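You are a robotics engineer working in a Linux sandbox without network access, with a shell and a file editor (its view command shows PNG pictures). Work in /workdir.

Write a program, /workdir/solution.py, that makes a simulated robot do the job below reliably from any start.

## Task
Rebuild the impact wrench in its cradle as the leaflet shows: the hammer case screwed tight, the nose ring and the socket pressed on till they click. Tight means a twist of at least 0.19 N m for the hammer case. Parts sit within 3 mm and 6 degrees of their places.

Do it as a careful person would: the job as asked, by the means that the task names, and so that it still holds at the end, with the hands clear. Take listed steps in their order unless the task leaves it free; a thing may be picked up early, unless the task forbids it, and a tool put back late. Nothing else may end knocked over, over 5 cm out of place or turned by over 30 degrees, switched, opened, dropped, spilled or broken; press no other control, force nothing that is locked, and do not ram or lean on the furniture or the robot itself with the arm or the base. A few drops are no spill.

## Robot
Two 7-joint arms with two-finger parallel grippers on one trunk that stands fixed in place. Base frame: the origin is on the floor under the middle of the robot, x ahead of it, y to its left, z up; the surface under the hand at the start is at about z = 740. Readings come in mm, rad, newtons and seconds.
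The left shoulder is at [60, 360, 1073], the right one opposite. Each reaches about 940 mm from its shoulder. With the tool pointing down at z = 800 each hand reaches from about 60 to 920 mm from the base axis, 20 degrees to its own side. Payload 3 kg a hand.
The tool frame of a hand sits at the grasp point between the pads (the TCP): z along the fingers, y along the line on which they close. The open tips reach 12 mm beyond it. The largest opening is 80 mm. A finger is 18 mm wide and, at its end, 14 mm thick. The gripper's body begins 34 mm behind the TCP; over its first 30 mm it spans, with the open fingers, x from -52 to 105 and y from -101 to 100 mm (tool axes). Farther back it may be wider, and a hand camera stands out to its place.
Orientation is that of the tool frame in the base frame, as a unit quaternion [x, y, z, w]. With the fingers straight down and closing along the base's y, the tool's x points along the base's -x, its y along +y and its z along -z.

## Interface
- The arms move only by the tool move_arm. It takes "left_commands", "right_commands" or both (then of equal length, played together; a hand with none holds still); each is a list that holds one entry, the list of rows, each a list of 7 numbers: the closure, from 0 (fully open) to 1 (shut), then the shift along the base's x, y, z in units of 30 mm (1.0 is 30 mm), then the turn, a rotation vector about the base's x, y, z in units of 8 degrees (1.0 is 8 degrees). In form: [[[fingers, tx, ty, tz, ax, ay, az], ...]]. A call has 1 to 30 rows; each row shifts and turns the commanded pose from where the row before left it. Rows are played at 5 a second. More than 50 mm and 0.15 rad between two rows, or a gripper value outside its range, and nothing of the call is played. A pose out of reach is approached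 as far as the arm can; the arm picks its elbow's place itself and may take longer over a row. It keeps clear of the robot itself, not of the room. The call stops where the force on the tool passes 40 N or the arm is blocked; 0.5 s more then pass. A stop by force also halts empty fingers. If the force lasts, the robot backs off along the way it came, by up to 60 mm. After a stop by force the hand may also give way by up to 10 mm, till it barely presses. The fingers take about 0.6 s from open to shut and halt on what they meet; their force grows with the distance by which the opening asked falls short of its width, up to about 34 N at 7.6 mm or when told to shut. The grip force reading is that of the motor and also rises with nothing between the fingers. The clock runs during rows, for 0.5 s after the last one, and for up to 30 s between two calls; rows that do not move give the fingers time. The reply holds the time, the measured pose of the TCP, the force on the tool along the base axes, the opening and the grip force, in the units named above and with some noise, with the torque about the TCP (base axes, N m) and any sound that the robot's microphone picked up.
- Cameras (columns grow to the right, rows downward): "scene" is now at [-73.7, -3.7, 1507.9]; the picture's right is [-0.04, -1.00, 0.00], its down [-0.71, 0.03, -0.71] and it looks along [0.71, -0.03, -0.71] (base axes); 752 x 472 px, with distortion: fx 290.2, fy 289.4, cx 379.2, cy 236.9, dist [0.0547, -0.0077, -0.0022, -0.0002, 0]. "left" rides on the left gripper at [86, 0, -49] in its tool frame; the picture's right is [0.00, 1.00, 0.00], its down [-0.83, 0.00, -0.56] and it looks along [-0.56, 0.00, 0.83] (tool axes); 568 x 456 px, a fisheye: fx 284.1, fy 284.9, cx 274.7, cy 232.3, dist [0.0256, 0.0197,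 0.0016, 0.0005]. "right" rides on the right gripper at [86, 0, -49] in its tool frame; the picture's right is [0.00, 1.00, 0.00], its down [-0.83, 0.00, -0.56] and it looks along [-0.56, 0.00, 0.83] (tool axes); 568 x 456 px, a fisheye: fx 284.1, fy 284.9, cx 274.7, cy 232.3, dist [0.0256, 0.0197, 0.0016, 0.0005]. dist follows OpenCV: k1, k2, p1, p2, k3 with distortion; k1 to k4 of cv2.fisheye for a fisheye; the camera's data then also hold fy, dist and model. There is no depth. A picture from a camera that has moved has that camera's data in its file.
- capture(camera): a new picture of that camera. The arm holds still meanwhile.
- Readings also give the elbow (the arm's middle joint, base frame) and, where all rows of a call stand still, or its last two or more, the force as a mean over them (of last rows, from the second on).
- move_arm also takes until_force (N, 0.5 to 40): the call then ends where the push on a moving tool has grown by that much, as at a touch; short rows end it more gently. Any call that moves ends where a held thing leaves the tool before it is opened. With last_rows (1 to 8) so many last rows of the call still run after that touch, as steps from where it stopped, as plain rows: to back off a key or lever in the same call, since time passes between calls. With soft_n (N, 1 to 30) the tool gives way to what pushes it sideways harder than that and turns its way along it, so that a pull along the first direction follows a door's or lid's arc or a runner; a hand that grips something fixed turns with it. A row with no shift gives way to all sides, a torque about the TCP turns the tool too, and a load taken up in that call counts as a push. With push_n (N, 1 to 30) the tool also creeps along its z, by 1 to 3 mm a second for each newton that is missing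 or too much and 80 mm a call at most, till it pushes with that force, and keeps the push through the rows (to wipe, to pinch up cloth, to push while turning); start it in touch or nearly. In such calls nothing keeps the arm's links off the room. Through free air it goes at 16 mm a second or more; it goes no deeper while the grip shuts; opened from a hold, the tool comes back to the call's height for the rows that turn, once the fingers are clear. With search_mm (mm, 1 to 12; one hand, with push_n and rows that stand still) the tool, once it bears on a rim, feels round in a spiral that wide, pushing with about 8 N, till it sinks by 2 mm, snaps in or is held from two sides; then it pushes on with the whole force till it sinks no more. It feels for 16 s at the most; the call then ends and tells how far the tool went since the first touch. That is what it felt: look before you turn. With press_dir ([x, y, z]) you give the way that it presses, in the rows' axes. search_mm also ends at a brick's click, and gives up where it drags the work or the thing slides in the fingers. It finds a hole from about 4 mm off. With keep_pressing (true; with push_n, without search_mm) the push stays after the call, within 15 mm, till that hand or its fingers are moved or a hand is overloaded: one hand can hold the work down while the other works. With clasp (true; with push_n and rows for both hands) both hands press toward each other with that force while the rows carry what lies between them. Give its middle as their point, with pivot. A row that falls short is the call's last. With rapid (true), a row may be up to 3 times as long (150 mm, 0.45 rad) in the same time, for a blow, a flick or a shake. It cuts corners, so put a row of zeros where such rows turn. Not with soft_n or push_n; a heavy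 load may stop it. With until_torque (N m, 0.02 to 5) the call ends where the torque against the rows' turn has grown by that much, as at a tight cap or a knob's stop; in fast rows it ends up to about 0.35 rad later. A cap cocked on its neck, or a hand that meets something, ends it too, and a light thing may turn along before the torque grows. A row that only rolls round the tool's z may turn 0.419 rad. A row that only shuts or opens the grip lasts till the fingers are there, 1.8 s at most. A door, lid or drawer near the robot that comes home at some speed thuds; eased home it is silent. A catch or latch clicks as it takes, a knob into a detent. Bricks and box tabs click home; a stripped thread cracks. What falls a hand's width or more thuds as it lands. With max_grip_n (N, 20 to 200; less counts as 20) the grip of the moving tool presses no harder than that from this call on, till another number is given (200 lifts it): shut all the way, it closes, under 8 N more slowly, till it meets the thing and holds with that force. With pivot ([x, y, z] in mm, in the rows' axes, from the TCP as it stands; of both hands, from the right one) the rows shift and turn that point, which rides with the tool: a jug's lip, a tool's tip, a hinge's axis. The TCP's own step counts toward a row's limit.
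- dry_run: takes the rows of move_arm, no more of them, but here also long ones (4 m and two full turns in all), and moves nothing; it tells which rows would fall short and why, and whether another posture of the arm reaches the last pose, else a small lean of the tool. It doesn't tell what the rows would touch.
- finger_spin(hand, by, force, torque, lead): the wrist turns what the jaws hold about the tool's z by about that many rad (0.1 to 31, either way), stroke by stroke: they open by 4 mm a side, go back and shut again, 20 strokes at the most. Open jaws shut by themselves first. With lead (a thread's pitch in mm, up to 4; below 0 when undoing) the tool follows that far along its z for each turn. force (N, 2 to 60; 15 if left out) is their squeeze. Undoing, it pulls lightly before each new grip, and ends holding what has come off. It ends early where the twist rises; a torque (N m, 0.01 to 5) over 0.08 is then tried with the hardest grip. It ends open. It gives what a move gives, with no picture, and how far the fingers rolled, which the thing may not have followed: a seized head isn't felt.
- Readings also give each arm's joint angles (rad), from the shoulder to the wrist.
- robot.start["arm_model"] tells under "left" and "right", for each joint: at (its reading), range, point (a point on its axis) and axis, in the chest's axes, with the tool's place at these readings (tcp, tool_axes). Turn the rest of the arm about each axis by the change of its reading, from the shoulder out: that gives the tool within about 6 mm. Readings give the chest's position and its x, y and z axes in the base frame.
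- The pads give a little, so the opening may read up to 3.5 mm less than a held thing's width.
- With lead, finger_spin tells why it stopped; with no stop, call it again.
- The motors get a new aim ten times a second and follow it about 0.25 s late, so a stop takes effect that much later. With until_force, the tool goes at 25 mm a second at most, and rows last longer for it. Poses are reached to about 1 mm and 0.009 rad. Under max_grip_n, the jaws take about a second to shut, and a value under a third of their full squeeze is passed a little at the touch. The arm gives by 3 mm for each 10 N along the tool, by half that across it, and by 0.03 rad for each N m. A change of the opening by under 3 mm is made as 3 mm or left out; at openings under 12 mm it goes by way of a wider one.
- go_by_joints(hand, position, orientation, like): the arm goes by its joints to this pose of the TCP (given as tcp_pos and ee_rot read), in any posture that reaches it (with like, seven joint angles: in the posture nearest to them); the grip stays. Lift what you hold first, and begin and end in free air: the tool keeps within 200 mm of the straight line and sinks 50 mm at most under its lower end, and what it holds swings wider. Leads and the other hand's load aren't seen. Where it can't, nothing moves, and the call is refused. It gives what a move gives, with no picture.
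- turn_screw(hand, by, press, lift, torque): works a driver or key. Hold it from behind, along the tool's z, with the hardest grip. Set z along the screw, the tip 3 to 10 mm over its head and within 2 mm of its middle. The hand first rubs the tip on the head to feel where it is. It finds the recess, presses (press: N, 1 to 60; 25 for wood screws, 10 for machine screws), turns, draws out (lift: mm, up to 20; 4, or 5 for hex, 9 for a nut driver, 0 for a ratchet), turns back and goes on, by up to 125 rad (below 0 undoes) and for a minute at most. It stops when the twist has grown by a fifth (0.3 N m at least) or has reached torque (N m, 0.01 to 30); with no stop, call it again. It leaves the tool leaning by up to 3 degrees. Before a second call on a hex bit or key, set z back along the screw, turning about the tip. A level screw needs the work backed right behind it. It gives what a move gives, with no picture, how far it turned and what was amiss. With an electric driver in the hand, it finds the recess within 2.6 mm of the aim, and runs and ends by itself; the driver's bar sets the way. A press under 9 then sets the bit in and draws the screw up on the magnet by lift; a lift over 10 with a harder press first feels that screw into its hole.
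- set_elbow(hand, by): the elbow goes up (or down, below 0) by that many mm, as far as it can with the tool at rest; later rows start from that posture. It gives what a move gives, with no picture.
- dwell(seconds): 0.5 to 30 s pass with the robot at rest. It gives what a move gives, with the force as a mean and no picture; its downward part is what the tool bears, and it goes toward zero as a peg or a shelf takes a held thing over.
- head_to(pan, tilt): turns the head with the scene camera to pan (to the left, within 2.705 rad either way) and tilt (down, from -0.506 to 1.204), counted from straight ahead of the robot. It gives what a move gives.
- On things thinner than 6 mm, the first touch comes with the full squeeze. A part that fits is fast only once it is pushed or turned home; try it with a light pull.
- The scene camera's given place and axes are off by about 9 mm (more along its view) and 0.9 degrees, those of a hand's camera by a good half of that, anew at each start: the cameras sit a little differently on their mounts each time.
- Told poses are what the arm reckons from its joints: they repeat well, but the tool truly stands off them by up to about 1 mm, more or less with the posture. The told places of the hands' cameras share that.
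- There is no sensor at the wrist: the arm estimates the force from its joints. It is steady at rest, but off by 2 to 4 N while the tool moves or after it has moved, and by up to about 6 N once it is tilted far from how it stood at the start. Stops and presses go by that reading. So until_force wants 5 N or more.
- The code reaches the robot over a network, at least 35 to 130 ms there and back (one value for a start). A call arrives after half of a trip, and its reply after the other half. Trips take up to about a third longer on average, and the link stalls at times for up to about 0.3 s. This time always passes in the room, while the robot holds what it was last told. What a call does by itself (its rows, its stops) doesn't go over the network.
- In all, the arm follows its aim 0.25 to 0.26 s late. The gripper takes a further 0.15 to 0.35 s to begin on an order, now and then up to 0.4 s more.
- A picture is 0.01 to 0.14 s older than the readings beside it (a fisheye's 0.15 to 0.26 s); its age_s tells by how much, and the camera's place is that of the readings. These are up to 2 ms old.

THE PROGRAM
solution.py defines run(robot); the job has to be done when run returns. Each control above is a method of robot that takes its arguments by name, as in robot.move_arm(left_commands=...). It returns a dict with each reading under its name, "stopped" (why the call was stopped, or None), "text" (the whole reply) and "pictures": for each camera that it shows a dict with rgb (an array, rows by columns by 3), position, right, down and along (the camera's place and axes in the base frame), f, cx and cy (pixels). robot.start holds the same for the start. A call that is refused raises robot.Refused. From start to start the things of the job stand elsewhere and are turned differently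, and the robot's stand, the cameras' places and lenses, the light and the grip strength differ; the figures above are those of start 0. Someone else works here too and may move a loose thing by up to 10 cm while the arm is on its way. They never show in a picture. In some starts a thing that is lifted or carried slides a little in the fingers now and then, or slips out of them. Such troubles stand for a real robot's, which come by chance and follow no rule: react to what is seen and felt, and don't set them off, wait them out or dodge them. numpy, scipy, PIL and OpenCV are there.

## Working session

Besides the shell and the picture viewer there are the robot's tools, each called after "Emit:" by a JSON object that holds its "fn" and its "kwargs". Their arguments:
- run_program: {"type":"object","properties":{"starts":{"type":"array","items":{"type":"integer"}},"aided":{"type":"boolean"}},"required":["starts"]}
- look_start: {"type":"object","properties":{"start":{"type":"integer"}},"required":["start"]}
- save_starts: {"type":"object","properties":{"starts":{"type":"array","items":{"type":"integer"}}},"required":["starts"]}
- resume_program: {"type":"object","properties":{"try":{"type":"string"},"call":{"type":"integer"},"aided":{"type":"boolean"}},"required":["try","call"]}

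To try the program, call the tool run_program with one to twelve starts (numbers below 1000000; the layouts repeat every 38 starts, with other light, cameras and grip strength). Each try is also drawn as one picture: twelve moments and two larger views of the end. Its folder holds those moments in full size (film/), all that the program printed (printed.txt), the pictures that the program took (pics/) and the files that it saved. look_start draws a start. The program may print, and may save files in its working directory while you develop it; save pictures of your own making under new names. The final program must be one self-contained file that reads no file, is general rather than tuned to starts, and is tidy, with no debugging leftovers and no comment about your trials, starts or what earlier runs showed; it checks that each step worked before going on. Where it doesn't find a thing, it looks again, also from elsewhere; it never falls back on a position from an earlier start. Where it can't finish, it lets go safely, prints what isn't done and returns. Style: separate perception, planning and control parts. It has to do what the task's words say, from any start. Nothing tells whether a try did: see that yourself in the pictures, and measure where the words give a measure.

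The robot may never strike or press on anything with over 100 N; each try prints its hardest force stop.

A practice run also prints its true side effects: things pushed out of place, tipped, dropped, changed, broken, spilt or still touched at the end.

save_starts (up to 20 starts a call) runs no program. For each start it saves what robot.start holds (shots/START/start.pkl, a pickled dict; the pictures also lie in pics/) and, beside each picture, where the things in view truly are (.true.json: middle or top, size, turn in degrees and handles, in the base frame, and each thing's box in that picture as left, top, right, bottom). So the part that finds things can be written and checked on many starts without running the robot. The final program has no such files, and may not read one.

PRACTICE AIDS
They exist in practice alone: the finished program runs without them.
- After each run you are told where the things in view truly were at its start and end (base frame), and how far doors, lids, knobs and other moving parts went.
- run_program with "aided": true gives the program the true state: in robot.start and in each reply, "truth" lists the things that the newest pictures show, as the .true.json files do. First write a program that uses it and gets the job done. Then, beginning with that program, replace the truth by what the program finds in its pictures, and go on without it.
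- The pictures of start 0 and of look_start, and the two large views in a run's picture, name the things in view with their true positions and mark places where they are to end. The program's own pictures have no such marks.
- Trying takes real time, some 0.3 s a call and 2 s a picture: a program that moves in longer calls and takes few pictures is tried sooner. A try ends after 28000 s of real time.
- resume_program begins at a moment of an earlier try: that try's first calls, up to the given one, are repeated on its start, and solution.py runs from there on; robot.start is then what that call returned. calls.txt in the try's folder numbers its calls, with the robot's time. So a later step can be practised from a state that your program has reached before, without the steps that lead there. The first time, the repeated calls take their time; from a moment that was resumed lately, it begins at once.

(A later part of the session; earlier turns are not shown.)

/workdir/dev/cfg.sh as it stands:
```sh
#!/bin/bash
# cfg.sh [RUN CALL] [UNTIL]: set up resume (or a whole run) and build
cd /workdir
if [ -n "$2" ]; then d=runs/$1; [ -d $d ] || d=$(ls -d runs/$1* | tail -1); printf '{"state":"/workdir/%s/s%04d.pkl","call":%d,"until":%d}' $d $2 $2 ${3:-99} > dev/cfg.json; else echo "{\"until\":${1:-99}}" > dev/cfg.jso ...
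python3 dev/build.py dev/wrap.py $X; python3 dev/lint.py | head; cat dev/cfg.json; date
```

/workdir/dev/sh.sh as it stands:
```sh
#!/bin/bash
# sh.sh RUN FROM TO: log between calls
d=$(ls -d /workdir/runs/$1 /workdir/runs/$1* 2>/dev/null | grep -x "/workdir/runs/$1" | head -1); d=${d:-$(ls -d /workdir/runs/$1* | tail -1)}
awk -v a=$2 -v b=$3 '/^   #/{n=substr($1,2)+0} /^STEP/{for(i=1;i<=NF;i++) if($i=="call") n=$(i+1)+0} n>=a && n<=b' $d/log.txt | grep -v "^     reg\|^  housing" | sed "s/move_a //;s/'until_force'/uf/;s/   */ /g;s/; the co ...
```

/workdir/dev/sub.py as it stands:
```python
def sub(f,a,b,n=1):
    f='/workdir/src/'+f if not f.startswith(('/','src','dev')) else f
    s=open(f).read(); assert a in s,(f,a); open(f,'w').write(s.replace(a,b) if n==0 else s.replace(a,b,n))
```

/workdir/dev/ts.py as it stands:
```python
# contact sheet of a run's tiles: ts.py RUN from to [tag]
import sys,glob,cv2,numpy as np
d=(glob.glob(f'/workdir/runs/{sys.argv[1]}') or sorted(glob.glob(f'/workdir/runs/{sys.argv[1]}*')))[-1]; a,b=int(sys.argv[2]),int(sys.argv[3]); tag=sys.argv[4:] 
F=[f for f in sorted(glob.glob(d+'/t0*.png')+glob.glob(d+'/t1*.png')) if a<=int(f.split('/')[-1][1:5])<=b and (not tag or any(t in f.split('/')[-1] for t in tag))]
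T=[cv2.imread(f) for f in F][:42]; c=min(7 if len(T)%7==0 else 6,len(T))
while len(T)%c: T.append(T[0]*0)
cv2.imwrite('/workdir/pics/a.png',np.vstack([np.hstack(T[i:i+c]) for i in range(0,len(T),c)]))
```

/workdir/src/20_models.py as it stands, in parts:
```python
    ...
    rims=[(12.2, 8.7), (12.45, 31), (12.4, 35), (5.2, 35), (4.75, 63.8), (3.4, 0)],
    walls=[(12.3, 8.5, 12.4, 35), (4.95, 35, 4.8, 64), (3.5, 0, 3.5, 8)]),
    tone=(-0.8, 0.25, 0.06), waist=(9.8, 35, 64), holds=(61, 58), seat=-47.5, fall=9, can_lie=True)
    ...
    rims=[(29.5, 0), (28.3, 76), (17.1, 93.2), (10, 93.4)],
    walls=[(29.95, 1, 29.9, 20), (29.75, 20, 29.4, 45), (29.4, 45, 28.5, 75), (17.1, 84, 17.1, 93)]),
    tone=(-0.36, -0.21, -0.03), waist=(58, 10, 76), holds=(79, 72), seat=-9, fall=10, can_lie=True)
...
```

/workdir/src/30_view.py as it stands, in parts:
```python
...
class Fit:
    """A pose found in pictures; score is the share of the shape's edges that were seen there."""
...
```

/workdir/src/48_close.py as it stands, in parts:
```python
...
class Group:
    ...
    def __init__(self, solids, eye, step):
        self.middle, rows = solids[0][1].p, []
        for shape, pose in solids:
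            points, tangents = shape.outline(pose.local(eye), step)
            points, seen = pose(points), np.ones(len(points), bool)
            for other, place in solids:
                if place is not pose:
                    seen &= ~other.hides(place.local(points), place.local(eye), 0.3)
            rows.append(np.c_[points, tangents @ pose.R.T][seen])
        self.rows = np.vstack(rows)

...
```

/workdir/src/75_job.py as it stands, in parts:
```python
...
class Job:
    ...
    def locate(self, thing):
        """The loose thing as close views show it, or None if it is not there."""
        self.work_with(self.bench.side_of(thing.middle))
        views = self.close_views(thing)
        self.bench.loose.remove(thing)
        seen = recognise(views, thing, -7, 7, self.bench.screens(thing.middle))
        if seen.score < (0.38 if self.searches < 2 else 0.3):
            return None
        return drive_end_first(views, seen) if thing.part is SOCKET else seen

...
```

```bash
cd /workdir && python3 dev/ts.py 027_start18 440 640 rec && dev/sh.sh 027_start18 470 640 130 | grep -v "^ #[0-9]* [lr][0-9]* \[" | head -80
```

```text
 #473 set_el r0 {'by': 200} [772.1 -293.3 929.4] F[1.6 0.5 -0.1] w79.7 E-311,1284 q0.1,0.8 
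 SEARCH right ['hammer case']
 found hammer case [918. -313. 769.] t90 s0.54
STEP 14 hammer case call 481 t=636s cpu=125
 #485 set_el r0 {'by': 200} [890.1 -314.2 875.5] F[0.5 1.1 0.8] w79.7 E-328,1159 q0.2,0.8 
 rec hammer [914.17 -266.5 770.64] t90.8@-85 y-85.1 s0.41
 plan None
 plan None
 plan None
 plan None
 plan cost 11.2 grasp [914.78 -331.82 778.46] lean 30 yaw 95 home [683.31 -527.62 769.7 ] t90.0@-148 y-148.3 fall 0.0
 plan cost 5.5 grasp [622.1 -565.53 769.7 ] lean 33 yaw 36 home [665.61 -100.21 805.91] t0.0@0 y15.0 fall 0.0
 #489 set_el r0 {'by': 200} [889.7 -335.1 821. ] F[1.5 0.2 0.2] w70.7 E-393,1155 q-0.4,0.3 
 reach_f hammer [913.86 -267.36 770.65] t90.9@-85 y-85.1 s0.37
 #492 r15 {uf: 8} [913.3 -333.2 777.8] F[0.8 0. -1. ] w70.7 E-382,1090 q-0.3,0.4 
 #496 set_el r0 {'by': 200} [624.5 -557.9 797.8] F[3.6 0.6 -2.6] w57.4 E-373,1287 q-1.0,0.1 
 #498 r17 {uf: 5} [624.5 -558. 778.2] F[3.5 0.9 -2.1] w57.4 E-366,1271 q-1.0,0.0 
STEP 14 hammer case call 500 t=654s cpu=127
 rec hammer [683.94 -527.52 768.87] t90.7@-148 y-147.8 s0.39
 plan cost 5.5 grasp [622.98 -565.82 767.94] lean 34 yaw 36 home [665.61 -100.21 805.91] t0.0@0 y15.0 fall 0.0
 #508 set_el r0 {'by': 200} [602.2 -566.5 819.2] F[1.8 1.8 -1.2] w70.9 E-476,1309 q1.3,0.0 
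 #510 set_el r0 {'by': 200} [595.3 -569.1 809.1] F[1. 0.6 -1.2] w70.9 E-489,1302 q1.7,0.1 
 reach_f hammer [685.52 -526.58 768.85] t90.7@-148 y-147.8 s0.26
 #513 r15 {uf: 8} [624.3 -564.1 767.4] F[0.5 0.7 0.6] w70.9 E-495,1264 q1.8,0.1 
 #516 set_el r0 {'by': 200} [644.8 -331.4 860.9] F[-0.6 0.3 -3. ] w57.6 E-120,1233 q2.3,0.9 
 MISHAP the right hand did not get to where it was sent
PRINT Trying again: the right hand did not get to where it was sent.
STEP 14 hammer case call 517 t=669s cpu=129
 #519 set_el r0 {'by': 200} [646.7 -320.7 882. ] F[-0.1 -0.7 -2.6] w57.6 E-43,1044 q2.4,1.0 
 #521 set_el r0 {'by': 200} [641. -388.7 866.3] F[2.5 -0.4 -3.7] w57.6 E-52,1069 q2.3,0.6 
 #523 set_el r0 {'by': 200} [636.2 -456.1 851.6] F[2.7 0.7 -3.5] w57.6 E-83,1108 q2.2,0.2 
 #525 set_el r0 {'by': 200} [628.6 -546.3 830.8] F[2.9 -0.3 -3.8] w57.6 E-142,1120 q1.1,-0.2 
 #527 r17 {uf: 5} [629.6 -546.8 814.5] F[4.1 -1.3 -2.2] w57.6 E-144,1108 q1.1,-0.2 stopped in row 15 (right hand): touch 
 #531 set_el r0 {'by': 200} [613.4 -518.9 854.8] F[3.8 -0.4 -2.5] w79.6 E-253,1291 q-1.2,0.1 
 rec hammer [628.91 -547.87 740.34] t0.0@-24 y0.2 s0.35
STEP 14 hammer case call 537 t=687s cpu=130
 #551 set_el r0 {'by': 200} [795.7 -500.5 944.6] F[1.6 0.8 0. ] w79.6 E-372,1276 q0.3,0.7 
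 #557 set_el r0 {'by': 200} [772.4 -293.3 930. ] F[2.2 1.2 -0.7] w79.6 E-309,1284 q0.2,0.8 
 SEARCH right ['hammer case']
 found hammer case [629. -548. 787.] t0 s0.45
STEP 14 hammer case call 565 t=715s cpu=135
 rec hammer [629.01 -548.07 740.19] t0.0@-35 y-0.0 s0.31
STEP 14 hammer case call 569 t=720s cpu=136
 seated hammer [665.17 -99.21 805.97] t0.2@-52 y-0.0 s0.16
 off [-0.44 1. 0.05]
 rec hammer [731.65 -82.27 865.46] t84.2@-170 y-170.5 s0.21
 verify_ anvil [666.29 -101.09 871.55] t0.3@53 y86.0 s0.46
 #593 set_el l0 {'by': 200} [795.6 300.4 943.4] F[0.2 -0.2 -0.2] w79.7 E294,1284 q0.3,0.7 
 #597 set_el l0 {'by': 200} [837.6 35.1 951.5] F[-0.5 0.5 0.4] w79.7 E207,1180 q0.2,0.9 
 #601 set_el l0 {'by': 200} [771.3 92.8 928.7] F[0.5 0.4 0.8] w79.7 E234,1241 q0.2,1.0 
 SEARCH left ['hammer case']
STEP 14 hammer case call 609 t=770s cpu=154
 #612 set_el l0 {'by': 200} [655.3 66.9 888.3] F[-1.1 0.3 -2.8] w79.7 E334,1298 q0.6,0.6 
 #631 set_el r0 {'by': 200} [809.2 -210.9 952.5] F[0.3 1.1 -1. ] w79.6 E-278,1277 q0.1,0.6 
```

View /workdir/pics/a.png

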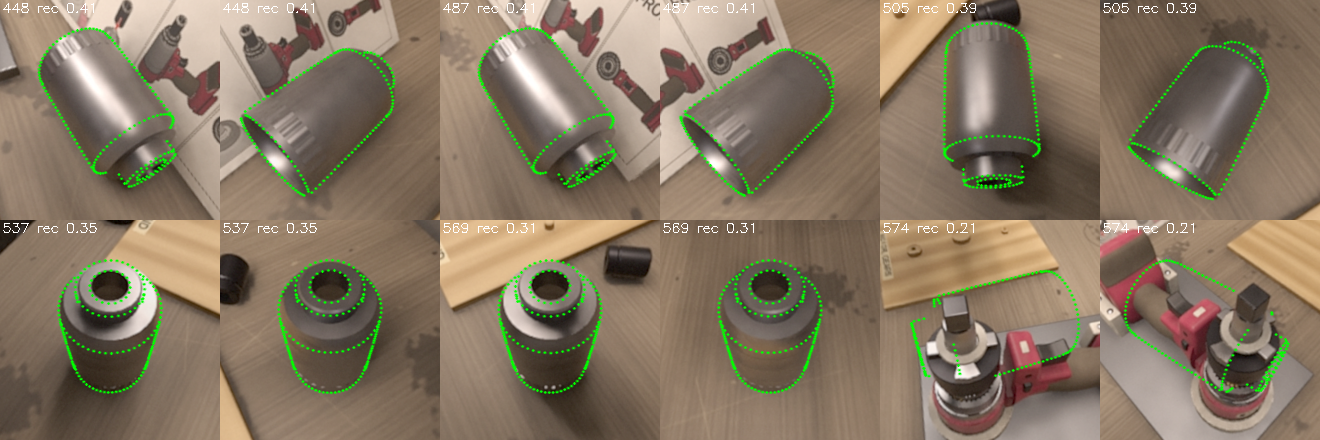

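```bash
cd /workdir && cat src/30_view.py src/40_search.py; grep -h "seated hammer\|held hammer\|reach_f hammer" runs/02[3-7]*/log.txt | awk '$0 ~ /80[0-9]\.|8[6-9][0-9]\.|9[0-9][0-9]\./' | cut -c1-90 | tail -22
```

```text
# ======================================================================
# Perception: pictures and edge fitting
# ======================================================================

class View:
    """One picture of a hand's fisheye camera, with where the camera and the tool stood."""

    def __init__(self, picture, opening, mount):
        self.rgb = picture["rgb"]
        self.focal = np.array([picture["f"], picture["fy"]])
        self.centre = np.array([picture["cx"], picture["cy"]])
        self.dist = np.array(picture["dist"], float)
        axes = np.array([picture["right"], picture["down"], picture["along"]]).T
        told = Pose(Rotation.from_matrix(axes).as_matrix(), picture["position"])
        self.tool = told @ NOMINAL_MOUNT.inv()
        self.opening, self.table_tone = opening, np.zeros(3)
        self.remount(mount)

    def remount(self, mount):
        self.camera = self.tool @ mount
        self.eye = self.camera.p

    def shift(self, by):
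        self.tool, self.camera, self.eye = self.tool.shifted(by), self.camera.shifted(by), self.eye + by

    def _stretch(self, angle):
        a2, k = angle * angle, self.dist
        return 1 + a2 * (k[0] + a2 * (k[1] + a2 * (k[2] + a2 * k[3])))

    def project(self, points):
        q = self.camera.local(points)
        r = np.hypot(q[..., 0], q[..., 1]) + 1e-9
        angle = np.arctan2(r, q[..., 2])
        return q[..., :2] * (angle * self._stretch(angle) / r)[..., None] * self.focal + self.centre

    def rays(self, pixels):
        """Unit directions in the camera's own axes."""
        m = (np.asarray(pixels, float) - self.centre) / self.focal
        r = np.linalg.norm(m, axis=-1) + 1e-12
        angle = r
        for _ in range(8):
            angle = r / self._stretch(angle)
        return np.concatenate([m * (np.sin(angle) / r)[..., None], np.cos(angle)[..., None]], -1)

    def framed(self, pixels, margin=6):
        """Which pixels lie in the picture, clear of its dark corners and of the gripper's body?"""
        height, width = self.rgb.shape[:2]
        u, v = pixels[..., 0], pixels[..., 1]
        body = height - 45 - 35 * ((u - self.centre[0]) / (width / 2)) ** 2
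        return ((u > margin) & (u < width - margin) & (v > margin) & (v < body)
                & (np.linalg.norm(pixels - self.centre, axis=-1) < 305))

    def shows(self, points):
        """Which points are in the picture and not behind the fingers?"""
        covered = fingers(self.opening).hides(self.tool.local(points), self.tool.local(self.eye), 1.0)
        return self.framed(self.project(points)) & ~covered

    @cached_property
    def smooth(self):
        return cv2.GaussianBlur(self.rgb.astype(np.float32), (0, 0), 0.6)

    def edge_offsets(self, pixels, normals, reach):
        """Along each normal, the way (pixels) to the likeliest edge and how clear it is (0 to 1)."""
        steps = np.arange(-np.ceil(reach) - 1, np.ceil(reach) + 1.1, 0.5)
        across = pixels[:, None] + steps[:, None] * normals[:, None]
        along = (normals[:, ::-1] * [1, -1])[:, None]
        profile = sum(sample(self.smooth, across + k * along, cv2.INTER_CUBIC) for k in (-1.3, 0, 1.3)) / 3
        slope = np.linalg.norm(profile[:, 2:] - profile[:, :-2], axis=-1) / np.sqrt(3)
        left, mid, right = slope[:, :-2], slope[:, 1:-1], slope[:, 2:]
        contrast = mid / (profile[:, 2:-2].mean(-1) + 25)
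        clear = contrast ** 2 / (contrast ** 2 + 0.06 ** 2)
        rank = ((mid >= left) & (mid > right)) * clear * contrast ** 0.3 * np.exp(-(steps[2:-2] / reach) ** 2)
        at = np.arange(len(pixels)), rank.argmax(1)
        bend = np.minimum(left[at] + right[at] - 2 * mid[at], -1e-6)
        shift = np.clip((left[at] - right[at]) / (2 * bend), -0.5, 0.5)
        return steps[2:-2][at[1]] + 0.5 * shift, clear[at] * (rank[at] > 0)


def sample(image, pixels, how=cv2.INTER_LINEAR):
    """The image's values at a 2-D array of pixel places."""
    pixels = np.asarray(pixels, np.float32)
    return cv2.remap(image, pixels[..., 0], pixels[..., 1], how, borderMode=cv2.BORDER_REPLICATE)


def disc(radius):
    """A round kernel."""
    a = np.arange(-int(radius), int(radius) + 1)
    return (np.hypot(a, a[:, None]) <= radius + 0.3).astype(np.uint8)


def screened(view, points, screens, grow=0.5):
    """Which points are hidden by one of the screens, solids given as (shape, pose)?"""
    hidden = np.zeros(len(points), bool)
    for shape, pose in screens:
        if shape is not PALM or np.linalg.norm(pose.p - view.tool.p) > 10:
            hidden |= shape.hides(pose.local(points), pose.local(view.eye), grow)
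    return hidden


def visible_edges(view, shape, pose, step, screens=()):
    """Points, pixels and picture normals of the shape's edges that the view shows."""
    points, tangents = shape.outline(pose.local(view.eye), step)
    points, tangents = pose(points), tangents @ pose.R.T
    keep = view.shows(points) & (np.abs(np.sum(tangents * unit(points - view.eye), 1)) < 0.96)
    keep &= ~screened(view, points, screens)
    points, tangents = points[keep], tangents[keep]
    pixels = view.project(points)
    along = unit(view.project(points + 0.1 * tangents) - pixels)
    return points, pixels, along[:, ::-1] * [1, -1]


def pixel_rates(view, points, pixels, normals):
    """How far each edge moves along its normal (pixels) for 1 mm along the base's axes."""
    moved = view.project(points + 0.1 * np.eye(3)[:, None])
    return np.sum((moved - pixels) * normals, -1).T / 0.1


@dataclass
class Fit:
    """A pose found in pictures; score is the share of the shape's edges that were seen there."""
    pose: Pose
    score: float
    count: int = 0


def fit_pose(views, shape, start, shift=(9, 9, 9), twist=(30, 30, 30), axes=np.eye(3), screens=(),
             reaches=(5, 4, 3, 2, 1.5, 1.5), step=1.5, expected=None):
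    """Moves the shape from start until its edges lie on the pictures' edges.

    shift (mm) and twist (degrees) tell how far, along axes, it may be from the expected pose.
    """
    expected = expected or start
    middle = shape.middle
    frame = np.kron(np.eye(2), axes.T)
    prior = frame.T @ np.diag(1 / np.r_[shift, np.radians(twist)] ** 2) @ frame
    pose, score, count = start, 0.0, 0
    for reach in reaches:
        about, rows, gaps, clear = pose(middle), [], [], []
        for view in views:
            points, pixels, normals = visible_edges(view, shape, pose, step, screens)
            if len(points):
                gap, strength = view.edge_offsets(pixels, normals, reach)
                rates = pixel_rates(view, points, pixels, normals)
                rows.append(np.c_[rates, np.cross(points - about, rates)])
                gaps.append(gap)
                clear.append(strength)
        if not rows:
            return Fit(pose, 0.0)
        rows, gaps, clear = np.vstack(rows), np.concatenate(gaps), np.concatenate(clear)
        off = np.r_[about - expected(middle), Rotation.from_matrix(pose.R @ expected.R.T).as_rotvec()]
        move = np.zeros(6)
        for width in (0.6 * reach, 0.4 * reach, 0.3 * reach):
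            weight = clear / (1 + ((gaps - rows @ move) / width) ** 2) ** 2
            weighted = rows.T * weight
            move = np.linalg.solve(weighted @ rows + prior, weighted @ gaps - prior @ off)
        pose = pose.turned(Rotation.from_rotvec(move[3:]).as_matrix(), about).shifted(move[:3])
        score, count = float(np.mean(clear * np.exp(-((gaps - rows @ move) / 0.9) ** 2))), len(gaps)
    return Fit(pose, score, count)
# ======================================================================
# Perception: searching for a part
# ======================================================================

class Patch:
    """The edges that a view shows around a point, at 1 pixel a mm, sorted by their direction."""

    DIRECTIONS = 12

    def __init__(self, view, middle, half):
        ahead = unit(middle - view.eye)
        across = unit(np.cross(ahead, view.camera.R[:, 1]))
        self.frame = Pose(np.array([across, np.cross(ahead, across), ahead]).T, view.eye)
        self.depth, self.half = np.linalg.norm(middle - view.eye), half
        u, v = np.meshgrid(*[np.arange(-half, half + 1.0)] * 2)
        pixels = view.project(self.frame(np.dstack([u, v, np.full(u.shape, self.depth)])))
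        image = sample(view.smooth, pixels, cv2.INTER_CUBIC)
        dx, dy = (cv2.Sobel(image, -1, *order) / 8 for order in ((1, 0), (0, 1)))
        xx, xy, yy = (dx * dx).mean(-1), (dx * dy).mean(-1), (dy * dy).mean(-1)
        angle = 0.5 * np.arctan2(2 * xy, xx - yy)
        slope = np.sqrt(xx + yy)
        step, grid = np.dstack([np.cos(angle), np.sin(angle)]), np.dstack([u, v]) + half
        crest = (slope >= sample(slope, grid + step)) & (slope >= sample(slope, grid - step))
        contrast = slope / (image.mean(-1) + 25)
        clear = crest * view.framed(pixels) * contrast / (contrast + 0.05)
        layers = []
        for k in range(self.DIRECTIONS):
            layer = (255 * clear * np.cos(angle - k * np.pi / self.DIRECTIONS) ** 12).astype(np.uint8)
            layers.append(cv2.GaussianBlur(cv2.dilate(layer, np.ones((3, 3), np.uint8)), (0, 0), 1.1))
        self.layers = np.array(layers)

    def project(self, points):
        q = self.frame.local(points)
        return q[..., :2] * self.depth / q[..., 2:] + self.half

    def votes(self, points, tangents, span):
        """How well (0 to 255) each set of edge points meets edges, for shifts of -span to span pixels in twos."""
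        pixels = self.project(points)
        along = self.project(points + tangents) - pixels
        layer = np.rint(np.arctan2(along[..., 0], -along[..., 1]) * self.DIRECTIONS / np.pi).astype(int) % self.DIRECTIONS
        windows = sliding_window_view(self.layers, (2 * span + 1,) * 2, (1, 2))[..., ::2, ::2]
        corner = np.clip(np.rint(pixels).astype(int) - span, 0, windows.shape[1] - 1)
        return windows[layer, corner[..., 1], corner[..., 0]].sum(1, dtype=np.uint16) // points.shape[1]


@lru_cache(maxsize=None)
def aspect(shape, slant, bearing, count=56):
    """Evenly spread edge points (from the middle) and tangents, as seen from one direction."""
    sight = turn(UP, bearing) @ turn((0, 1, 0), slant) @ UP
    points, tangents = shape.outline(shape.middle + 280 * sight, 0.8)
    seen_length = np.cumsum(np.linalg.norm(np.cross(tangents, sight), axis=1))
    chosen = np.searchsorted(seen_length, (np.arange(count) + 0.5) / count * seen_length[-1])
    return np.array([points[chosen] - shape.middle, tangents[chosen]]) @ turn(UP, bearing)


@lru_cache(maxsize=None)
def attitudes(part, tumbled):
    """The ways in which a part may be turned at rest; a tumbled one may also be upside down."""
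    shape = part.shape
    tilts = [0, 8, 15, 22, 29] + [80, 91, 102] * part.can_lie
    if tumbled:
        tilts += [40, 52] + [66, 114] * part.can_lie + [180, 170, 160, 150] * (not part.two_way)
    spacing, found = np.clip(260 / shape.radius, 6, 12), []
    for tilt in tilts:
        rolls = np.arange(0, shape.period or 1, 20) if part is not ANVIL or not 60 < tilt < 120 else [0]
        ways = np.linspace(0, 360, max(1, round(360 * np.sin(np.radians(tilt)) / spacing)), endpoint=False)
        found += [turn(UP, way) @ turn((0, 1, 0), tilt) @ turn(UP, roll) for way in ways for roll in rolls]
    return np.array(found)


def rough_poses(views, shape, turns, middles, shifts, count=3):
    """The likeliest poses among the turns, each with its middle moved by one of the shifts."""
    axes, span = turns[:, :, 2], 2 * int(0.45 * np.linalg.norm(shifts, axis=1).max() + 1.5)
    half = int(1.1 * shape.radius + np.linalg.norm(middles - middles.mean(0), axis=1).max() / 2) + span + 6
    total = np.zeros((len(turns), len(shifts)), np.uint16)
    for view in views:
        patch = Patch(view, middles.mean(0), half)
        sight = unit(view.eye - middles)
        own = np.einsum("nij,ni->nj", turns, sight)
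        slants = 6 * np.rint(np.degrees(np.arccos(own[:, 2])) / 6).astype(int)
        bearings = 10 * np.rint(np.degrees(np.arctan2(own[:, 1], own[:, 0])) / 10).astype(int) % (shape.period or 10)
        edges = np.array([aspect(shape, *key) for key in zip(slants.tolist(), bearings.tolist())])
        side = unit(np.cross(axes, sight))
        frames = np.stack([np.cross(side, axes), side, axes], 1)
        votes = patch.votes(edges[:, 0] @ frames + middles[:, None], edges[:, 1] @ frames, span)
        cell = np.clip(np.rint((patch.project(middles.mean(0) + shifts) - patch.half + span) / 2), 0, span).astype(int)
        total += votes[:, cell[:, 1], cell[:, 0]]
    best, found = total.max(1) / (255 * len(views)), []
    for _ in range(count):
        k = best.argmax()
        found.append(Fit(Pose(turns[k], middles[k] + shifts[total[k].argmax()] - turns[k] @ shape.middle), best[k]))
        best[axes @ axes[k] > 0.98] = 0
    return found


def resting_poses(views, shape, turns, around, lows, reach, count=3):
    """Rough poses with the middle within reach (mm) of around and the lowest point at one of the lows."""
    drops = -((shape.skin - shape.middle) @ turns[:, 2].T).min(0)
    middles = np.c_[np.tile(around[:2], (len(turns), 1)), np.mean(lows) + drops]
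    steps = np.arange(-reach, reach + 0.1, 1.5)
    shifts = np.stack(np.meshgrid(steps, steps, lows - np.mean(lows)), -1).reshape(-1, 3)
    return rough_poses(views, shape, turns, middles, shifts, count)


def tones(rgb):
    """Brightness, warmth and yellowness, each on a log scale."""
    r, g, b = np.moveaxis(np.log(np.maximum(rgb, 0) + 6), -1, 0)
    return np.stack([(r + g + b) / 3, r - b, g - (r + b) / 2], -1)


def tone_match(views, part, pose, screens=()):
    """How well (0 to 1) the colour inside the part's outline suits the part."""
    shape, seen = part.shape, [np.zeros((0, 3))]
    middle, spread = pose(shape.middle), np.linspace(-1.3, 1.3, 32) * shape.radius
    for view in views:
        ahead = unit(middle - view.eye)
        across = unit(np.cross(ahead, view.camera.R[:, 1]))
        points = middle + ahead * shape.radius + spread[:, None, None] * across + spread[:, None] * np.cross(ahead, across)
        points = points.reshape(-1, 3)
        points = points[shape.hides(pose.local(points), pose.local(view.eye), -0.8) & view.shows(points)]
        if screens and len(points):
            along = points[:, None] + unit(view.eye - points)[:, None] * np.arange(2.2 * shape.radius, 0, -1.5)[:, None]
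            inside = shape.distance(pose.local(along.reshape(-1, 3))).reshape(len(points), -1) < 0.5
            points = along[np.arange(len(points)), inside.argmax(1)]
            points = points[~screened(view, points, screens)]
        if len(points):
            seen.append(tones(sample(view.smooth, view.project(points)[None]))[0] - view.table_tone)
    seen = np.vstack(seen)
    if not len(seen):
        return 0.0
    off = np.linalg.norm((np.median(seen, 0) - part.tone) / (0.5, 0.3, 0.12))
    return float(np.exp(-0.5 * max(off - 1.3, 0) ** 2))


def credit(views, part, pose):
    """How believable (0 to 1) a pose is by the part's colour, its way up and its depth in the table."""
    sunk = TABLE - pose(part.shape.skin)[:, 2].min()
    upturned = pose.tilt > 130 and not part.two_way
    return tone_match(views, part, pose) * np.clip(1.5 - sunk / 4, 0, 1) * (0.85 if upturned else 1)


def best_views(views, point, size, count=5):
    """The nearest views that show all within size (mm) of the point."""
    around = point + size * np.array([[0, 0, 0], [1, 0, 0], [-1, 0, 0], [0, 1, 0], [0, -1, 0]])
    showing = [view for view in views if view.shows(around).all() and np.linalg.norm(view.eye - point) < 450]
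    return sorted(showing, key=lambda view: np.linalg.norm(view.eye - point))[:count]


def match_part(views, part, around, lows, tumbled=False, screens=()):
    """The best fit of a part whose middle is near around; its score includes the colour."""
    best = Fit(Pose(), 0.0)
    reach = 12 if part.shape.radius < 40 else 21
    for rough in resting_poses(views, part.shape, attitudes(part, tumbled), around, lows, reach):
        if rough.score * tone_match(views, part, rough.pose) > 0.2:
            fit = fit_pose(views, part.shape, rough.pose, (3, 3, 3), (8, 8, 8), screens=screens,
                           reaches=(4, 3, 2, 1.5, 1.5), step=2.0)
            fit.score *= credit(views, part, fit.pose)
            best = max(best, fit, key=lambda f: f.score)
    return best
  held hammer [665.85  -0.91 896.9 ] t0.1@142 y89.4 s0.54
  held hammer  [666.65   0.09 887.83] t0.2@-13 y44.7 s0.65
  seated hammer  [666.37  -0.68 806.15] t0.5@62 y45.1 s0.46
  held hammer [666.86   0.97 890.05] t1.0@73 y89.8 s0.52
  held hammer [666.83   0.89 896.08] t0.6@-111 y89.7 s0.57
  held hammer  [665.92  -0.67 884.63] t0.3@77 y59.7 s0.50
  seated hammer  [665.92   0.01 806.06] t0.3@111 y60.1 s0.47
  held hammer [665.87  -0.14 895.57] t1.8@77 y89.6 s0.51
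  held hammer  [664.25   1.66 884.53] t0.5@43 y-59.6 s0.45
  seated hammer  [665.38   0.53 805.98] t0.4@56 y-59.9 s0.39
  held hammer [ 666.17 -100.83  895.79] t1.4@38 y89.0 s0.49
  reach_f hammer  [ 907.42 -211.42  770.09] t91.0@-84 y-83.9 s0.37
  reach_f hammer  [ 913.86 -267.36  770.65] t90.9@-85 y-85.1 s0.37
  seated hammer  [665.17 -99.21 805.97] t0.2@-52 y-0.0 s0.16
  held hammer  [663.86 -99.48 883.85] t1.4@31 y29.8 s0.56
  seated hammer  [ 665.89 -100.29  806.08] t0.1@-110 y30.0 s0.37
```

```bash
cd /workdir && sed -n 75,135p src/10_geometry.py
```

```text
    @property
    def yaw(self):
        """The turn about the own axis, as it would be with the axis set upright."""
        return heading((swing(self.axis, UP) @ self.R)[:, 0])


class Shape:
    """A body made of tubes and boxes, with the edges that show in a picture.

    tubes: (inner radius, outer radius, bottom, top[, x, y]); boxes: (middle, half sizes);
    rims: circles (radius, height[, x, y]); walls: (radius, from, radius, to[, x, y]), the
    outline of a round side; lines: further straight edges; period: the turn about z (degrees)
    after which it looks the same, 0 if it is round.
    """

    def __init__(self, tubes=(), boxes=(), rims=(), walls=(), lines=(), box_edges=True, period=0):
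        def padded(rows, n):
            return np.array([list(r) + [0] * (n - len(r)) for r in rows], float).reshape(-1, n)

        self.tubes, self.rims, self.walls = padded(tubes, 6), padded(rims, 4), padded(walls, 6)
        self.boxes = np.array(boxes, float).reshape(-1, 2, 3)
        self.lines = [np.array(line, float) for line in lines]
        for middle, half in self.boxes if box_edges else ():
            for k, a, b in product(range(3), (-1, 1), (-1, 1)):
                ends = np.roll([[-1, a, b], [1, a, b]], k, axis=1)
                self.lines.append(middle + half * ends)
        self.period = period
        self._edges = {}

    def edges(self, step):
        """Points and tangents along all fixed edges, about step mm apart."""
        if step not in self._edges:
            points, tangents = [np.zeros((0, 3))], [np.zeros((0, 3))]
            for r, z, x, y in self.rims:
                n = max(8, int(2 * np.pi * r / step))
                a = (np.arange(n) + 0.5) * 2 * np.pi / n
                points.append(np.c_[x + r * np.cos(a), y + r * np.sin(a), np.full(n, z)])
                tangents.append(np.c_[-np.sin(a), np.cos(a), np.zeros(n)])
            for a, b in self.lines:
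                n = max(1, int(np.linalg.norm(b - a) / step))
                points.append(a + (b - a) * ((np.arange(n) + 1) / (n + 1))[:, None])
                tangents.append(np.tile(unit(b - a), (n, 1)))
            self._edges[step] = np.vstack(points), np.vstack(tangents)
        return self._edges[step]

    def outline(self, eye, step):
        """The edge points and tangents that are seen from eye (in the shape's own frame)."""
        points, tangents = ([e] for e in self.edges(step))
        for r0, z0, r1, z1, x, y in self.walls:
            away = np.hypot(eye[0] - x, eye[1] - y)
            cosine = (r0 + (r1 - r0) * (eye[2] - z0) / (z1 - z0)) / max(away, 1e-6)
            if abs(cosine) > 0.9:
                continue
            n = max(1, int((z1 - z0) / step))
            for side in (-1, 1):
                a = np.arctan2(eye[1] - y, eye[0] - x) + side * np.arccos(cosine)
                low = np.array([x + r0 * np.cos(a), y + r0 * np.sin(a), z0])
                high = np.array([x + r1 * np.cos(a), y + r1 * np.sin(a), z1])
                points.append(low + (high - low) * ((np.arange(n) + 0.5) / n)[:, None])
                tangents.append(np.tile(unit(high - low), (n, 1)))
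```

```bash
cd /workdir && python3 - <<'EOF'
import sys; sys.path.insert(0,'dev')
from sub import sub
sub('10_geometry.py',"""    after which it looks the same, 0 if it is round.
""","""    after which it looks the same, 0 if it is round; clarity: how well its edges show, less than 1
    if it mirrors its surroundings.
""")
sub('10_geometry.py',"box_edges=True, period=0):","box_edges=True, period=0, clarity=1.0):")
sub('10_geometry.py',"        self.period = period\n","        self.period, self.clarity = period, clarity\n")
sub('30_view.py',"    return Fit(pose, score, count)\n","    return Fit(pose, score / shape.clarity, count)\n")
sub('40_search.py',"total.max(1) / (255 * len(views)), []","total.max(1) / (255 * len(views) * shape.clarity), []")
sub('20_models.py',"(3.5, 0, 3.5, 8)]),","(3.5, 0, 3.5, 8)], clarity=0.85),")
sub('20_models.py',"(17.1, 84, 17.1, 93)]),","(17.1, 84, 17.1, 93)],\n    clarity=0.8),")
sub('48_close.py',"""        self.middle, rows = solids[0][1].p, []
""","""        self.middle, self.clarity, rows = solids[0][1].p, 1.0, []
""")
sub('75_job.py',"if seen.score < (0.38 if self.searches < 2 else 0.3):","if seen.score < (0.36 if self.searches < 2 else 0.3):")
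EOF
grep -n "fit_pose(" src/35_calib.py; grep -n "\.count" src/*.py | grep -v "chart.count\|self.count" | head; dev/cfg.sh
```

```text
src/45_scene.py:181:        room = wanted.count(guess.part) - sum(thing.part is guess.part for thing in chosen)
attr? self DIRECTIONS 725
attr? self DIRECTIONS 738
attr? seen append 825
attr? self SIZE 1327
attr? self SIZE 1334
attr? self BELLY 1422
attr? self DIRECTIONS 738
attr? self CORNER 1334
attr? self DIRECTIONS 726
{"until":99}
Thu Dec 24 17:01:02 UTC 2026
```

```bash
cd /workdir && python3 - <<'EOF'
import sys; sys.path.insert(0,'dev')
from sub import sub
sub('30_view.py',"    score: float\n    count: int = 0\n","    score: float\n")
sub('30_view.py',"pose, score, count = start, 0.0, 0","pose, score = start, 0.0")
sub('30_view.py',"score, count = float(np.mean(clear * np.exp(-((gaps - rows @ move) / 0.9) ** 2))), len(gaps)","score = float(np.mean(clear * np.exp(-((gaps - rows @ move) / 0.9) ** 2)))")
sub('30_view.py',"score / shape.clarity, count)","score / shape.clarity)")
EOF
dev/cfg.sh | tail -2
```

```text
{"until":99}
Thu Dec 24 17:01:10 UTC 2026
```

Emit:
{"fn": "run_program", "kwargs": {"starts": [27,2,3,4,5,7]}}

```text
start 27: the program ran to its end; ended at 173 s after 74 calls; force stops 0; side effects: none; picture: runs/029_start27/film.png
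truly, at the start (base frame, mm): copper wound stator middle [584.0, 288.0, 765.0], turned 93.0 degrees; magnet rotor middle [528.0, 396.0, 752.0], turned 88.0 degrees; bearing plate middle [627.0, 206.0, 755.0], turned -9.0 degrees; planet carrier middle [763.0, 241.0, 758.0], turned -178.0 degrees; brass planet gear middle [766.0, 375.0, 758.0], turned -87.0 degrees; brass planet gear middle [778.0, 336.0, 758.0], turned -87.0 degrees; brass planet gear middle [770.0, 297.0, 758.0], turned -87.0 degrees; ring gear middle [837.0, 261.0, 752.0], turned -91.0 degrees; cam shaft middle [831.0, 380.0, 770.0], turned 167.0 degrees; brass spring seat middle [681.0, -132.0, 761.0], turned -100.0 degrees; blue spring middle [616.0, -97.0, 755.0], turned 105.0 degrees; impact hammer middle [598.0, -290.0, 760.0], turned -74.0 degrees; winged anvil middle [590.0, -147.0, 749.0], turned -79.0 degrees; white thrust washer middle [736.0, -205.0, 758.0], turned -100.0 degrees; hammer case middle [822.0, -141.0, 778.0], turned 79.0 degrees; rubber nose ring middle [806.0, -254.0, 754.0], turned -128.0 degrees
truly, at the end (base frame, mm): copper wound stator middle [665.0, 51.0, 789.0], turned 108.0 degrees; magnet rotor middle [655.0, 53.0, 818.0], turned -103.0 degrees; bearing plate middle [627.0, 206.0, 755.0], turned -9.0 degrees; planet carrier middle [763.0, 241.0, 758.0], turned -178.0 degrees; brass planet gear middle [766.0, 375.0, 758.0], turned -87.0 degrees; brass planet gear middle [778.0, 336.0, 758.0], turned -87.0 degrees; brass planet gear middle [770.0, 297.0, 758.0], turned -87.0 degrees; ring gear middle [838.0, 261.0, 752.0], turned -91.0 degrees; cam shaft middle [831.0, 380.0, 770.0], turned 167.0 degrees; brass spring seat middle [681.0, -132.0, 761.0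], turned -100.0 degrees; blue spring middle [616.0, -97.0, 755.0], turned 105.0 degrees; impact hammer middle [598.0, -290.0, 760.0], turned -74.0 degrees; winged anvil middle [590.0, -147.0, 749.0], turned -79.0 degrees; white thrust washer middle [736.0, -205.0, 758.0], turned -100.0 degrees; hammer case middle [822.0, -141.0, 778.0], turned 79.0 degrees; rubber nose ring middle [806.0, -254.0, 754.0], turned -128.0 degrees
Stopping: there is no place to put the rotor down. Not built in: rotor, bearing plate, planet carrier, planet gear, planet gear, planet gear, ring gea

start 2: the program ran to its end; ended at 1163 s after 477 calls; force stops 0; side effects: none; picture: runs/029_start2/film.png
truly, at the start (base frame, mm): copper wound stator middle [572.0, 325.0, 762.0], turned -113.0 degrees; magnet rotor middle [874.0, 234.0, 752.0], turned -95.0 degrees; bearing plate middle [680.0, 237.0, 755.0], turned -63.0 degrees; planet carrier middle [692.0, 286.0, 763.0], turned -177.0 degrees; brass planet gear middle [781.0, 337.0, 758.0], turned -91.0 degrees; brass planet gear middle [790.0, 296.0, 758.0], turned -91.0 degrees; brass planet gear middle [779.0, 259.0, 758.0], turned -91.0 degrees; ring gear middle [793.0, 148.0, 752.0], turned -69.0 degrees; cam shaft middle [580.0, 210.0, 774.0], turned -22.0 degrees; brass spring seat middle [618.0, -203.0, 761.0], turned -87.0 degrees; blue spring middle [844.0, -245.0, 751.0], turned -31.0 degrees; impact hammer middle [617.0, -312.0, 764.0], turned -43.0 degrees; winged anvil middle [676.0, -125.0, 749.0], turned -1.0 degrees; white thrust washer middle [689.0, -261.0, 758.0], turned -87.0 degrees; hammer case middle [773.0, -125.0, 769.0], turned 90.0 degrees; rubber nose ring middle [769.0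, -305.0, 754.0], turned -87.0 degrees
truly, at the end (base frame, mm): hammer case middle [665.0, 0.0, 852.0], turned 131.0 degrees; rubber nose ring middle [665.0, 0.0, 894.0], turned -91.0 degrees; black nut socket middle [665.0, -1.0, 920.0], turned -100.0 degrees; hammer parts board middle [692.0, -264.0, 751.0], turned -87.0 degrees; motor parts board middle [706.0, 269.0, 751.0], turned -92.0 degrees; stripped wrench body middle [734.0, 0.0, 805.0], turned -90.0 degrees; service cradle middle [740.0, 0.0, 767.0], turned -90.0 degrees; wrench leaflet middle [1030.0, -20.0, 873.0], turned -91.0 degrees
The wrench is rebuilt.

start 3: the program ran to its end; ended at 659 s after 278 calls; force stops 0; side effects: none; picture: runs/029_start3/film.png
truly, at the start (base frame, mm): copper wound stator middle [615.0, 281.0, 762.0], turned 57.0 degrees; magnet rotor middle [617.0, 133.0, 781.0], turned -163.0 degrees; bearing plate middle [705.0, 98.0, 755.0], turned -87.0 degrees; planet carrier middle [703.0, 50.0, 754.0], turned 131.0 degrees; brass planet gear middle [778.0, 242.0, 758.0], turned -87.0 degrees; brass planet gear middle [790.0, 203.0, 758.0], turned -87.0 degrees; brass planet gear middle [781.0, 164.0, 758.0], turned -87.0 degrees; ring gear middle [770.0, 113.0, 756.0], turned -4.0 degrees; cam shaft middle [729.0, 267.0, 774.0], turned -163.0 degrees; brass spring seat middle [642.0, -300.0, 761.0], turned -92.0 degrees; blue spring middle [844.0, -420.0, 756.0], turned -46.0 degrees; impact hammer middle [580.0, -485.0, 760.0], turned -37.0 degrees; winged anvil middle [556.0, -362.0, 761.0], turned 113.0 degrees; white thrust washer middle [707.0, -364.0, 758.0], turned -92.0 degrees; hammer case middle [771.0, -248.0, 776.0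], turned 58.0 degrees; rubber nose ring middle [783.0, -414.0, 754.0], turned -92.0 degrees
truly, at the end (base frame, mm): magnet rotor middle [664.0, -100.0, 798.0], turned -119.0 degrees; bearing plate middle [664.0, -100.0, 811.0], turned -11.0 degrees; planet carrier middle [664.0, -100.0, 826.0], turned 30.0 degrees; brass planet gear middle [658.0, -111.0, 826.0], turned -147.0 degrees; brass planet gear middle [676.0, -100.0, 826.0], turned 150.0 degrees; brass planet gear middle [762.0, 121.0, 753.0], turned -100.0 degrees; ring gear middle [770.0, 113.0, 756.0], turned -4.0 degrees; cam shaft middle [729.0, 267.0, 774.0], turned -163.0 degrees; brass spring seat middle [642.0, -300.0, 761.0], turned -92.0 degrees; impact hammer middle [580.0, -485.0, 760.0], turned -37.0 degrees; winged anvil middle [556.0, -362.0, 761.0], turned 113.0 degrees; white thrust washer middle [707.0, -364.0, 758.0], turned -92.0 degrees; hammer case middle [771.0, -248.0, 776.0], turned 58.0 degrees; black nut socket middle [799.0, -595.0, 754.0], turned -67.0 degrees; hammer parts board middle [710.0, -367.0, 751.0], turned -92.0 degrees; motor parts board middle [706.0, 169.0, 751.0], turned -87.0 degrees
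Stopping: the planet gear could not be built in. Not built in: planet gear, ring gear, cam shaft, spring seat, spring, hammer, anvil, thrust washer, h

start 4: the program ran to its end; ended at 1292 s after 536 calls; force stops 0; side effects: none; picture: runs/029_start4/film.png
truly, at the start (base frame, mm): copper wound stator middle [589.0, 349.0, 765.0], turned -90.0 degrees; magnet rotor middle [841.0, 195.0, 772.0], turned -3.0 degrees; bearing plate middle [713.0, 223.0, 755.0], turned -77.0 degrees; planet carrier middle [711.0, 147.0, 754.0], turned 39.0 degrees; brass planet gear middle [775.0, 335.0, 758.0], turned -90.0 degrees; brass planet gear middle [785.0, 295.0, 758.0], turned -90.0 degrees; brass planet gear middle [775.0, 257.0, 758.0], turned -90.0 degrees; ring gear middle [600.0, 198.0, 756.0], turned -59.0 degrees; cam shaft middle [676.0, 287.0, 774.0], turned -171.0 degrees; brass spring seat middle [655.0, -179.0, 761.0], turned -89.0 degrees; blue spring middle [573.0, -159.0, 754.0], turned -86.0 degrees; impact hammer middle [632.0, -309.0, 764.0], turned -75.0 degrees; winged anvil middle [722.0, -178.0, 770.0], turned -89.0 degrees; white thrust washer middle [723.0, -240.0, 758.0], turned -89.0 degrees; hammer case middle [825.0, -172.0, 778.0], turned -56.0 degrees; rubber nose ring middle [802.0, -286.0, 754.0], turned -89.0 degrees
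truly, at the end (base frame, mm): hammer case middle [666.0, 0.0, 852.0], turned 140.0 degrees; rubber nose ring middle [666.0, 0.0, 894.0], turned -110.0 degrees; black nut socket middle [666.0, 0.0, 920.0], turned 177.0 degrees; hammer parts board middle [726.0, -243.0, 751.0], turned -89.0 degrees; motor parts board middle [700.0, 265.0, 751.0], turned -90.0 degrees; stripped wrench body middle [734.0, 1.0, 805.0], turned -90.0 degrees; service cradle middle [740.0, 0.0, 767.0], turned -90.0 degrees; wrench leaflet middle [1023.0, 110.0, 873.0], turned -95.0 degrees
The wrench is rebuilt.

start 5: the program ran to its end; ended at 1344 s after 542 calls; force stops 1, the hardest at 40 N; side effects: none; picture: runs/029_start5/film.png
truly, at the start (base frame, mm): copper wound stator middle [793.0, 158.0, 764.0], turned -169.0 degrees; magnet rotor middle [614.0, 306.0, 781.0], turned -105.0 degrees; bearing plate middle [718.0, 151.0, 752.0], turned 14.0 degrees; planet carrier middle [633.0, 384.0, 754.0], turned 56.0 degrees; brass planet gear middle [780.0, 338.0, 758.0], turned -87.0 degrees; brass planet gear middle [792.0, 299.0, 758.0], turned -87.0 degrees; brass planet gear middle [784.0, 260.0, 758.0], turned -87.0 degrees; ring gear middle [580.0, 197.0, 754.0], turned -127.0 degrees; cam shaft middle [851.0, 315.0, 769.0], turned 71.0 degrees; brass spring seat middle [625.0, -195.0, 761.0], turned -89.0 degrees; blue spring middle [543.0, -212.0, 754.0], turned -85.0 degrees; impact hammer middle [544.0, -406.0, 755.0], turned 103.0 degrees; winged anvil middle [653.0, -128.0, 749.0], turned 69.0 degrees; white thrust washer middle [693.0, -256.0, 758.0], turned -89.0 degrees; hammer case middle [786.0, -170.0, 778.0], turned 50.0 degrees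; rubber nose ring middle [772.0, -302.0, 754.0], turned -89.0 degrees
truly, at the end (base frame, mm): hammer case middle [665.0, 0.0, 852.0], turned -96.0 degrees; rubber nose ring middle [665.0, 0.0, 894.0], turned -59.0 degrees; black nut socket middle [666.0, 0.0, 920.0], turned -177.0 degrees; hammer parts board middle [695.0, -257.0, 751.0], turned -88.0 degrees; motor parts board middle [709.0, 264.0, 751.0], turned -87.0 degrees; stripped wrench body middle [734.0, 0.0, 805.0], turned -90.0 degrees; service cradle middle [740.0, 0.0, 767.0], turned -90.0 degrees; wrench leaflet middle [1022.0, 54.0, 873.0], turned -93.0 degrees
The wrench is rebuilt.

start 7: the program ran to its end; ended at 1073 s after 424 calls; force stops 1, the hardest at 40 N; side effects: none; picture: runs/029_start7/film.png
truly, at the start (base frame, mm): copper wound stator middle [575.0, 361.0, 762.0], turned -125.0 degrees; magnet rotor middle [626.0, 112.0, 752.0], turned -5.0 degrees; bearing plate middle [606.0, 217.0, 755.0], turned -60.0 degrees; planet carrier middle [674.0, 205.0, 758.0], turned -10.0 degrees; brass planet gear middle [780.0, 328.0, 758.0], turned -92.0 degrees; brass planet gear middle [789.0, 288.0, 758.0], turned -92.0 degrees; brass planet gear middle [778.0, 250.0, 758.0], turned -92.0 degrees; ring gear middle [841.0, 255.0, 752.0], turned -75.0 degrees; cam shaft middle [786.0, 165.0, 774.0], turned -105.0 degrees; brass spring seat middle [630.0, -200.0, 761.0], turned -90.0 degrees; blue spring middle [760.0, -148.0, 755.0], turned -124.0 degrees; impact hammer middle [527.0, -333.0, 755.0], turned 101.0 degrees; winged anvil middle [693.0, -150.0, 768.0], turned 171.0 degrees; white thrust washer middle [697.0, -262.0, 758.0], turned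 -90.0 degrees; hammer case middle [893.0, -118.0, 769.0], turned -148.0 degrees; rubber nose ring middle [775.0, -310.0, 754.0], turned -90.0 degrees
truly, at the end (base frame, mm): hammer case middle [666.0, 0.0, 852.0], turned -32.0 degrees; rubber nose ring middle [666.0, 0.0, 894.0], turned -105.0 degrees; black nut socket middle [666.0, -1.0, 920.0], turned -177.0 degrees; motor parts board middle [703.0, 260.0, 751.0], turned -92.0 degrees; hammer parts board middle [630.0, -302.0, 751.0], turned -89.0 degrees; stripped wrench body middle [734.0, 0.0, 805.0], turned -90.0 degrees; service cradle middle [740.0, 0.0, 767.0], turned -90.0 degrees; wrench leaflet middle [1031.0, -65.0, 873.0], turned -97.0 degrees
The wrench is rebuilt.
```

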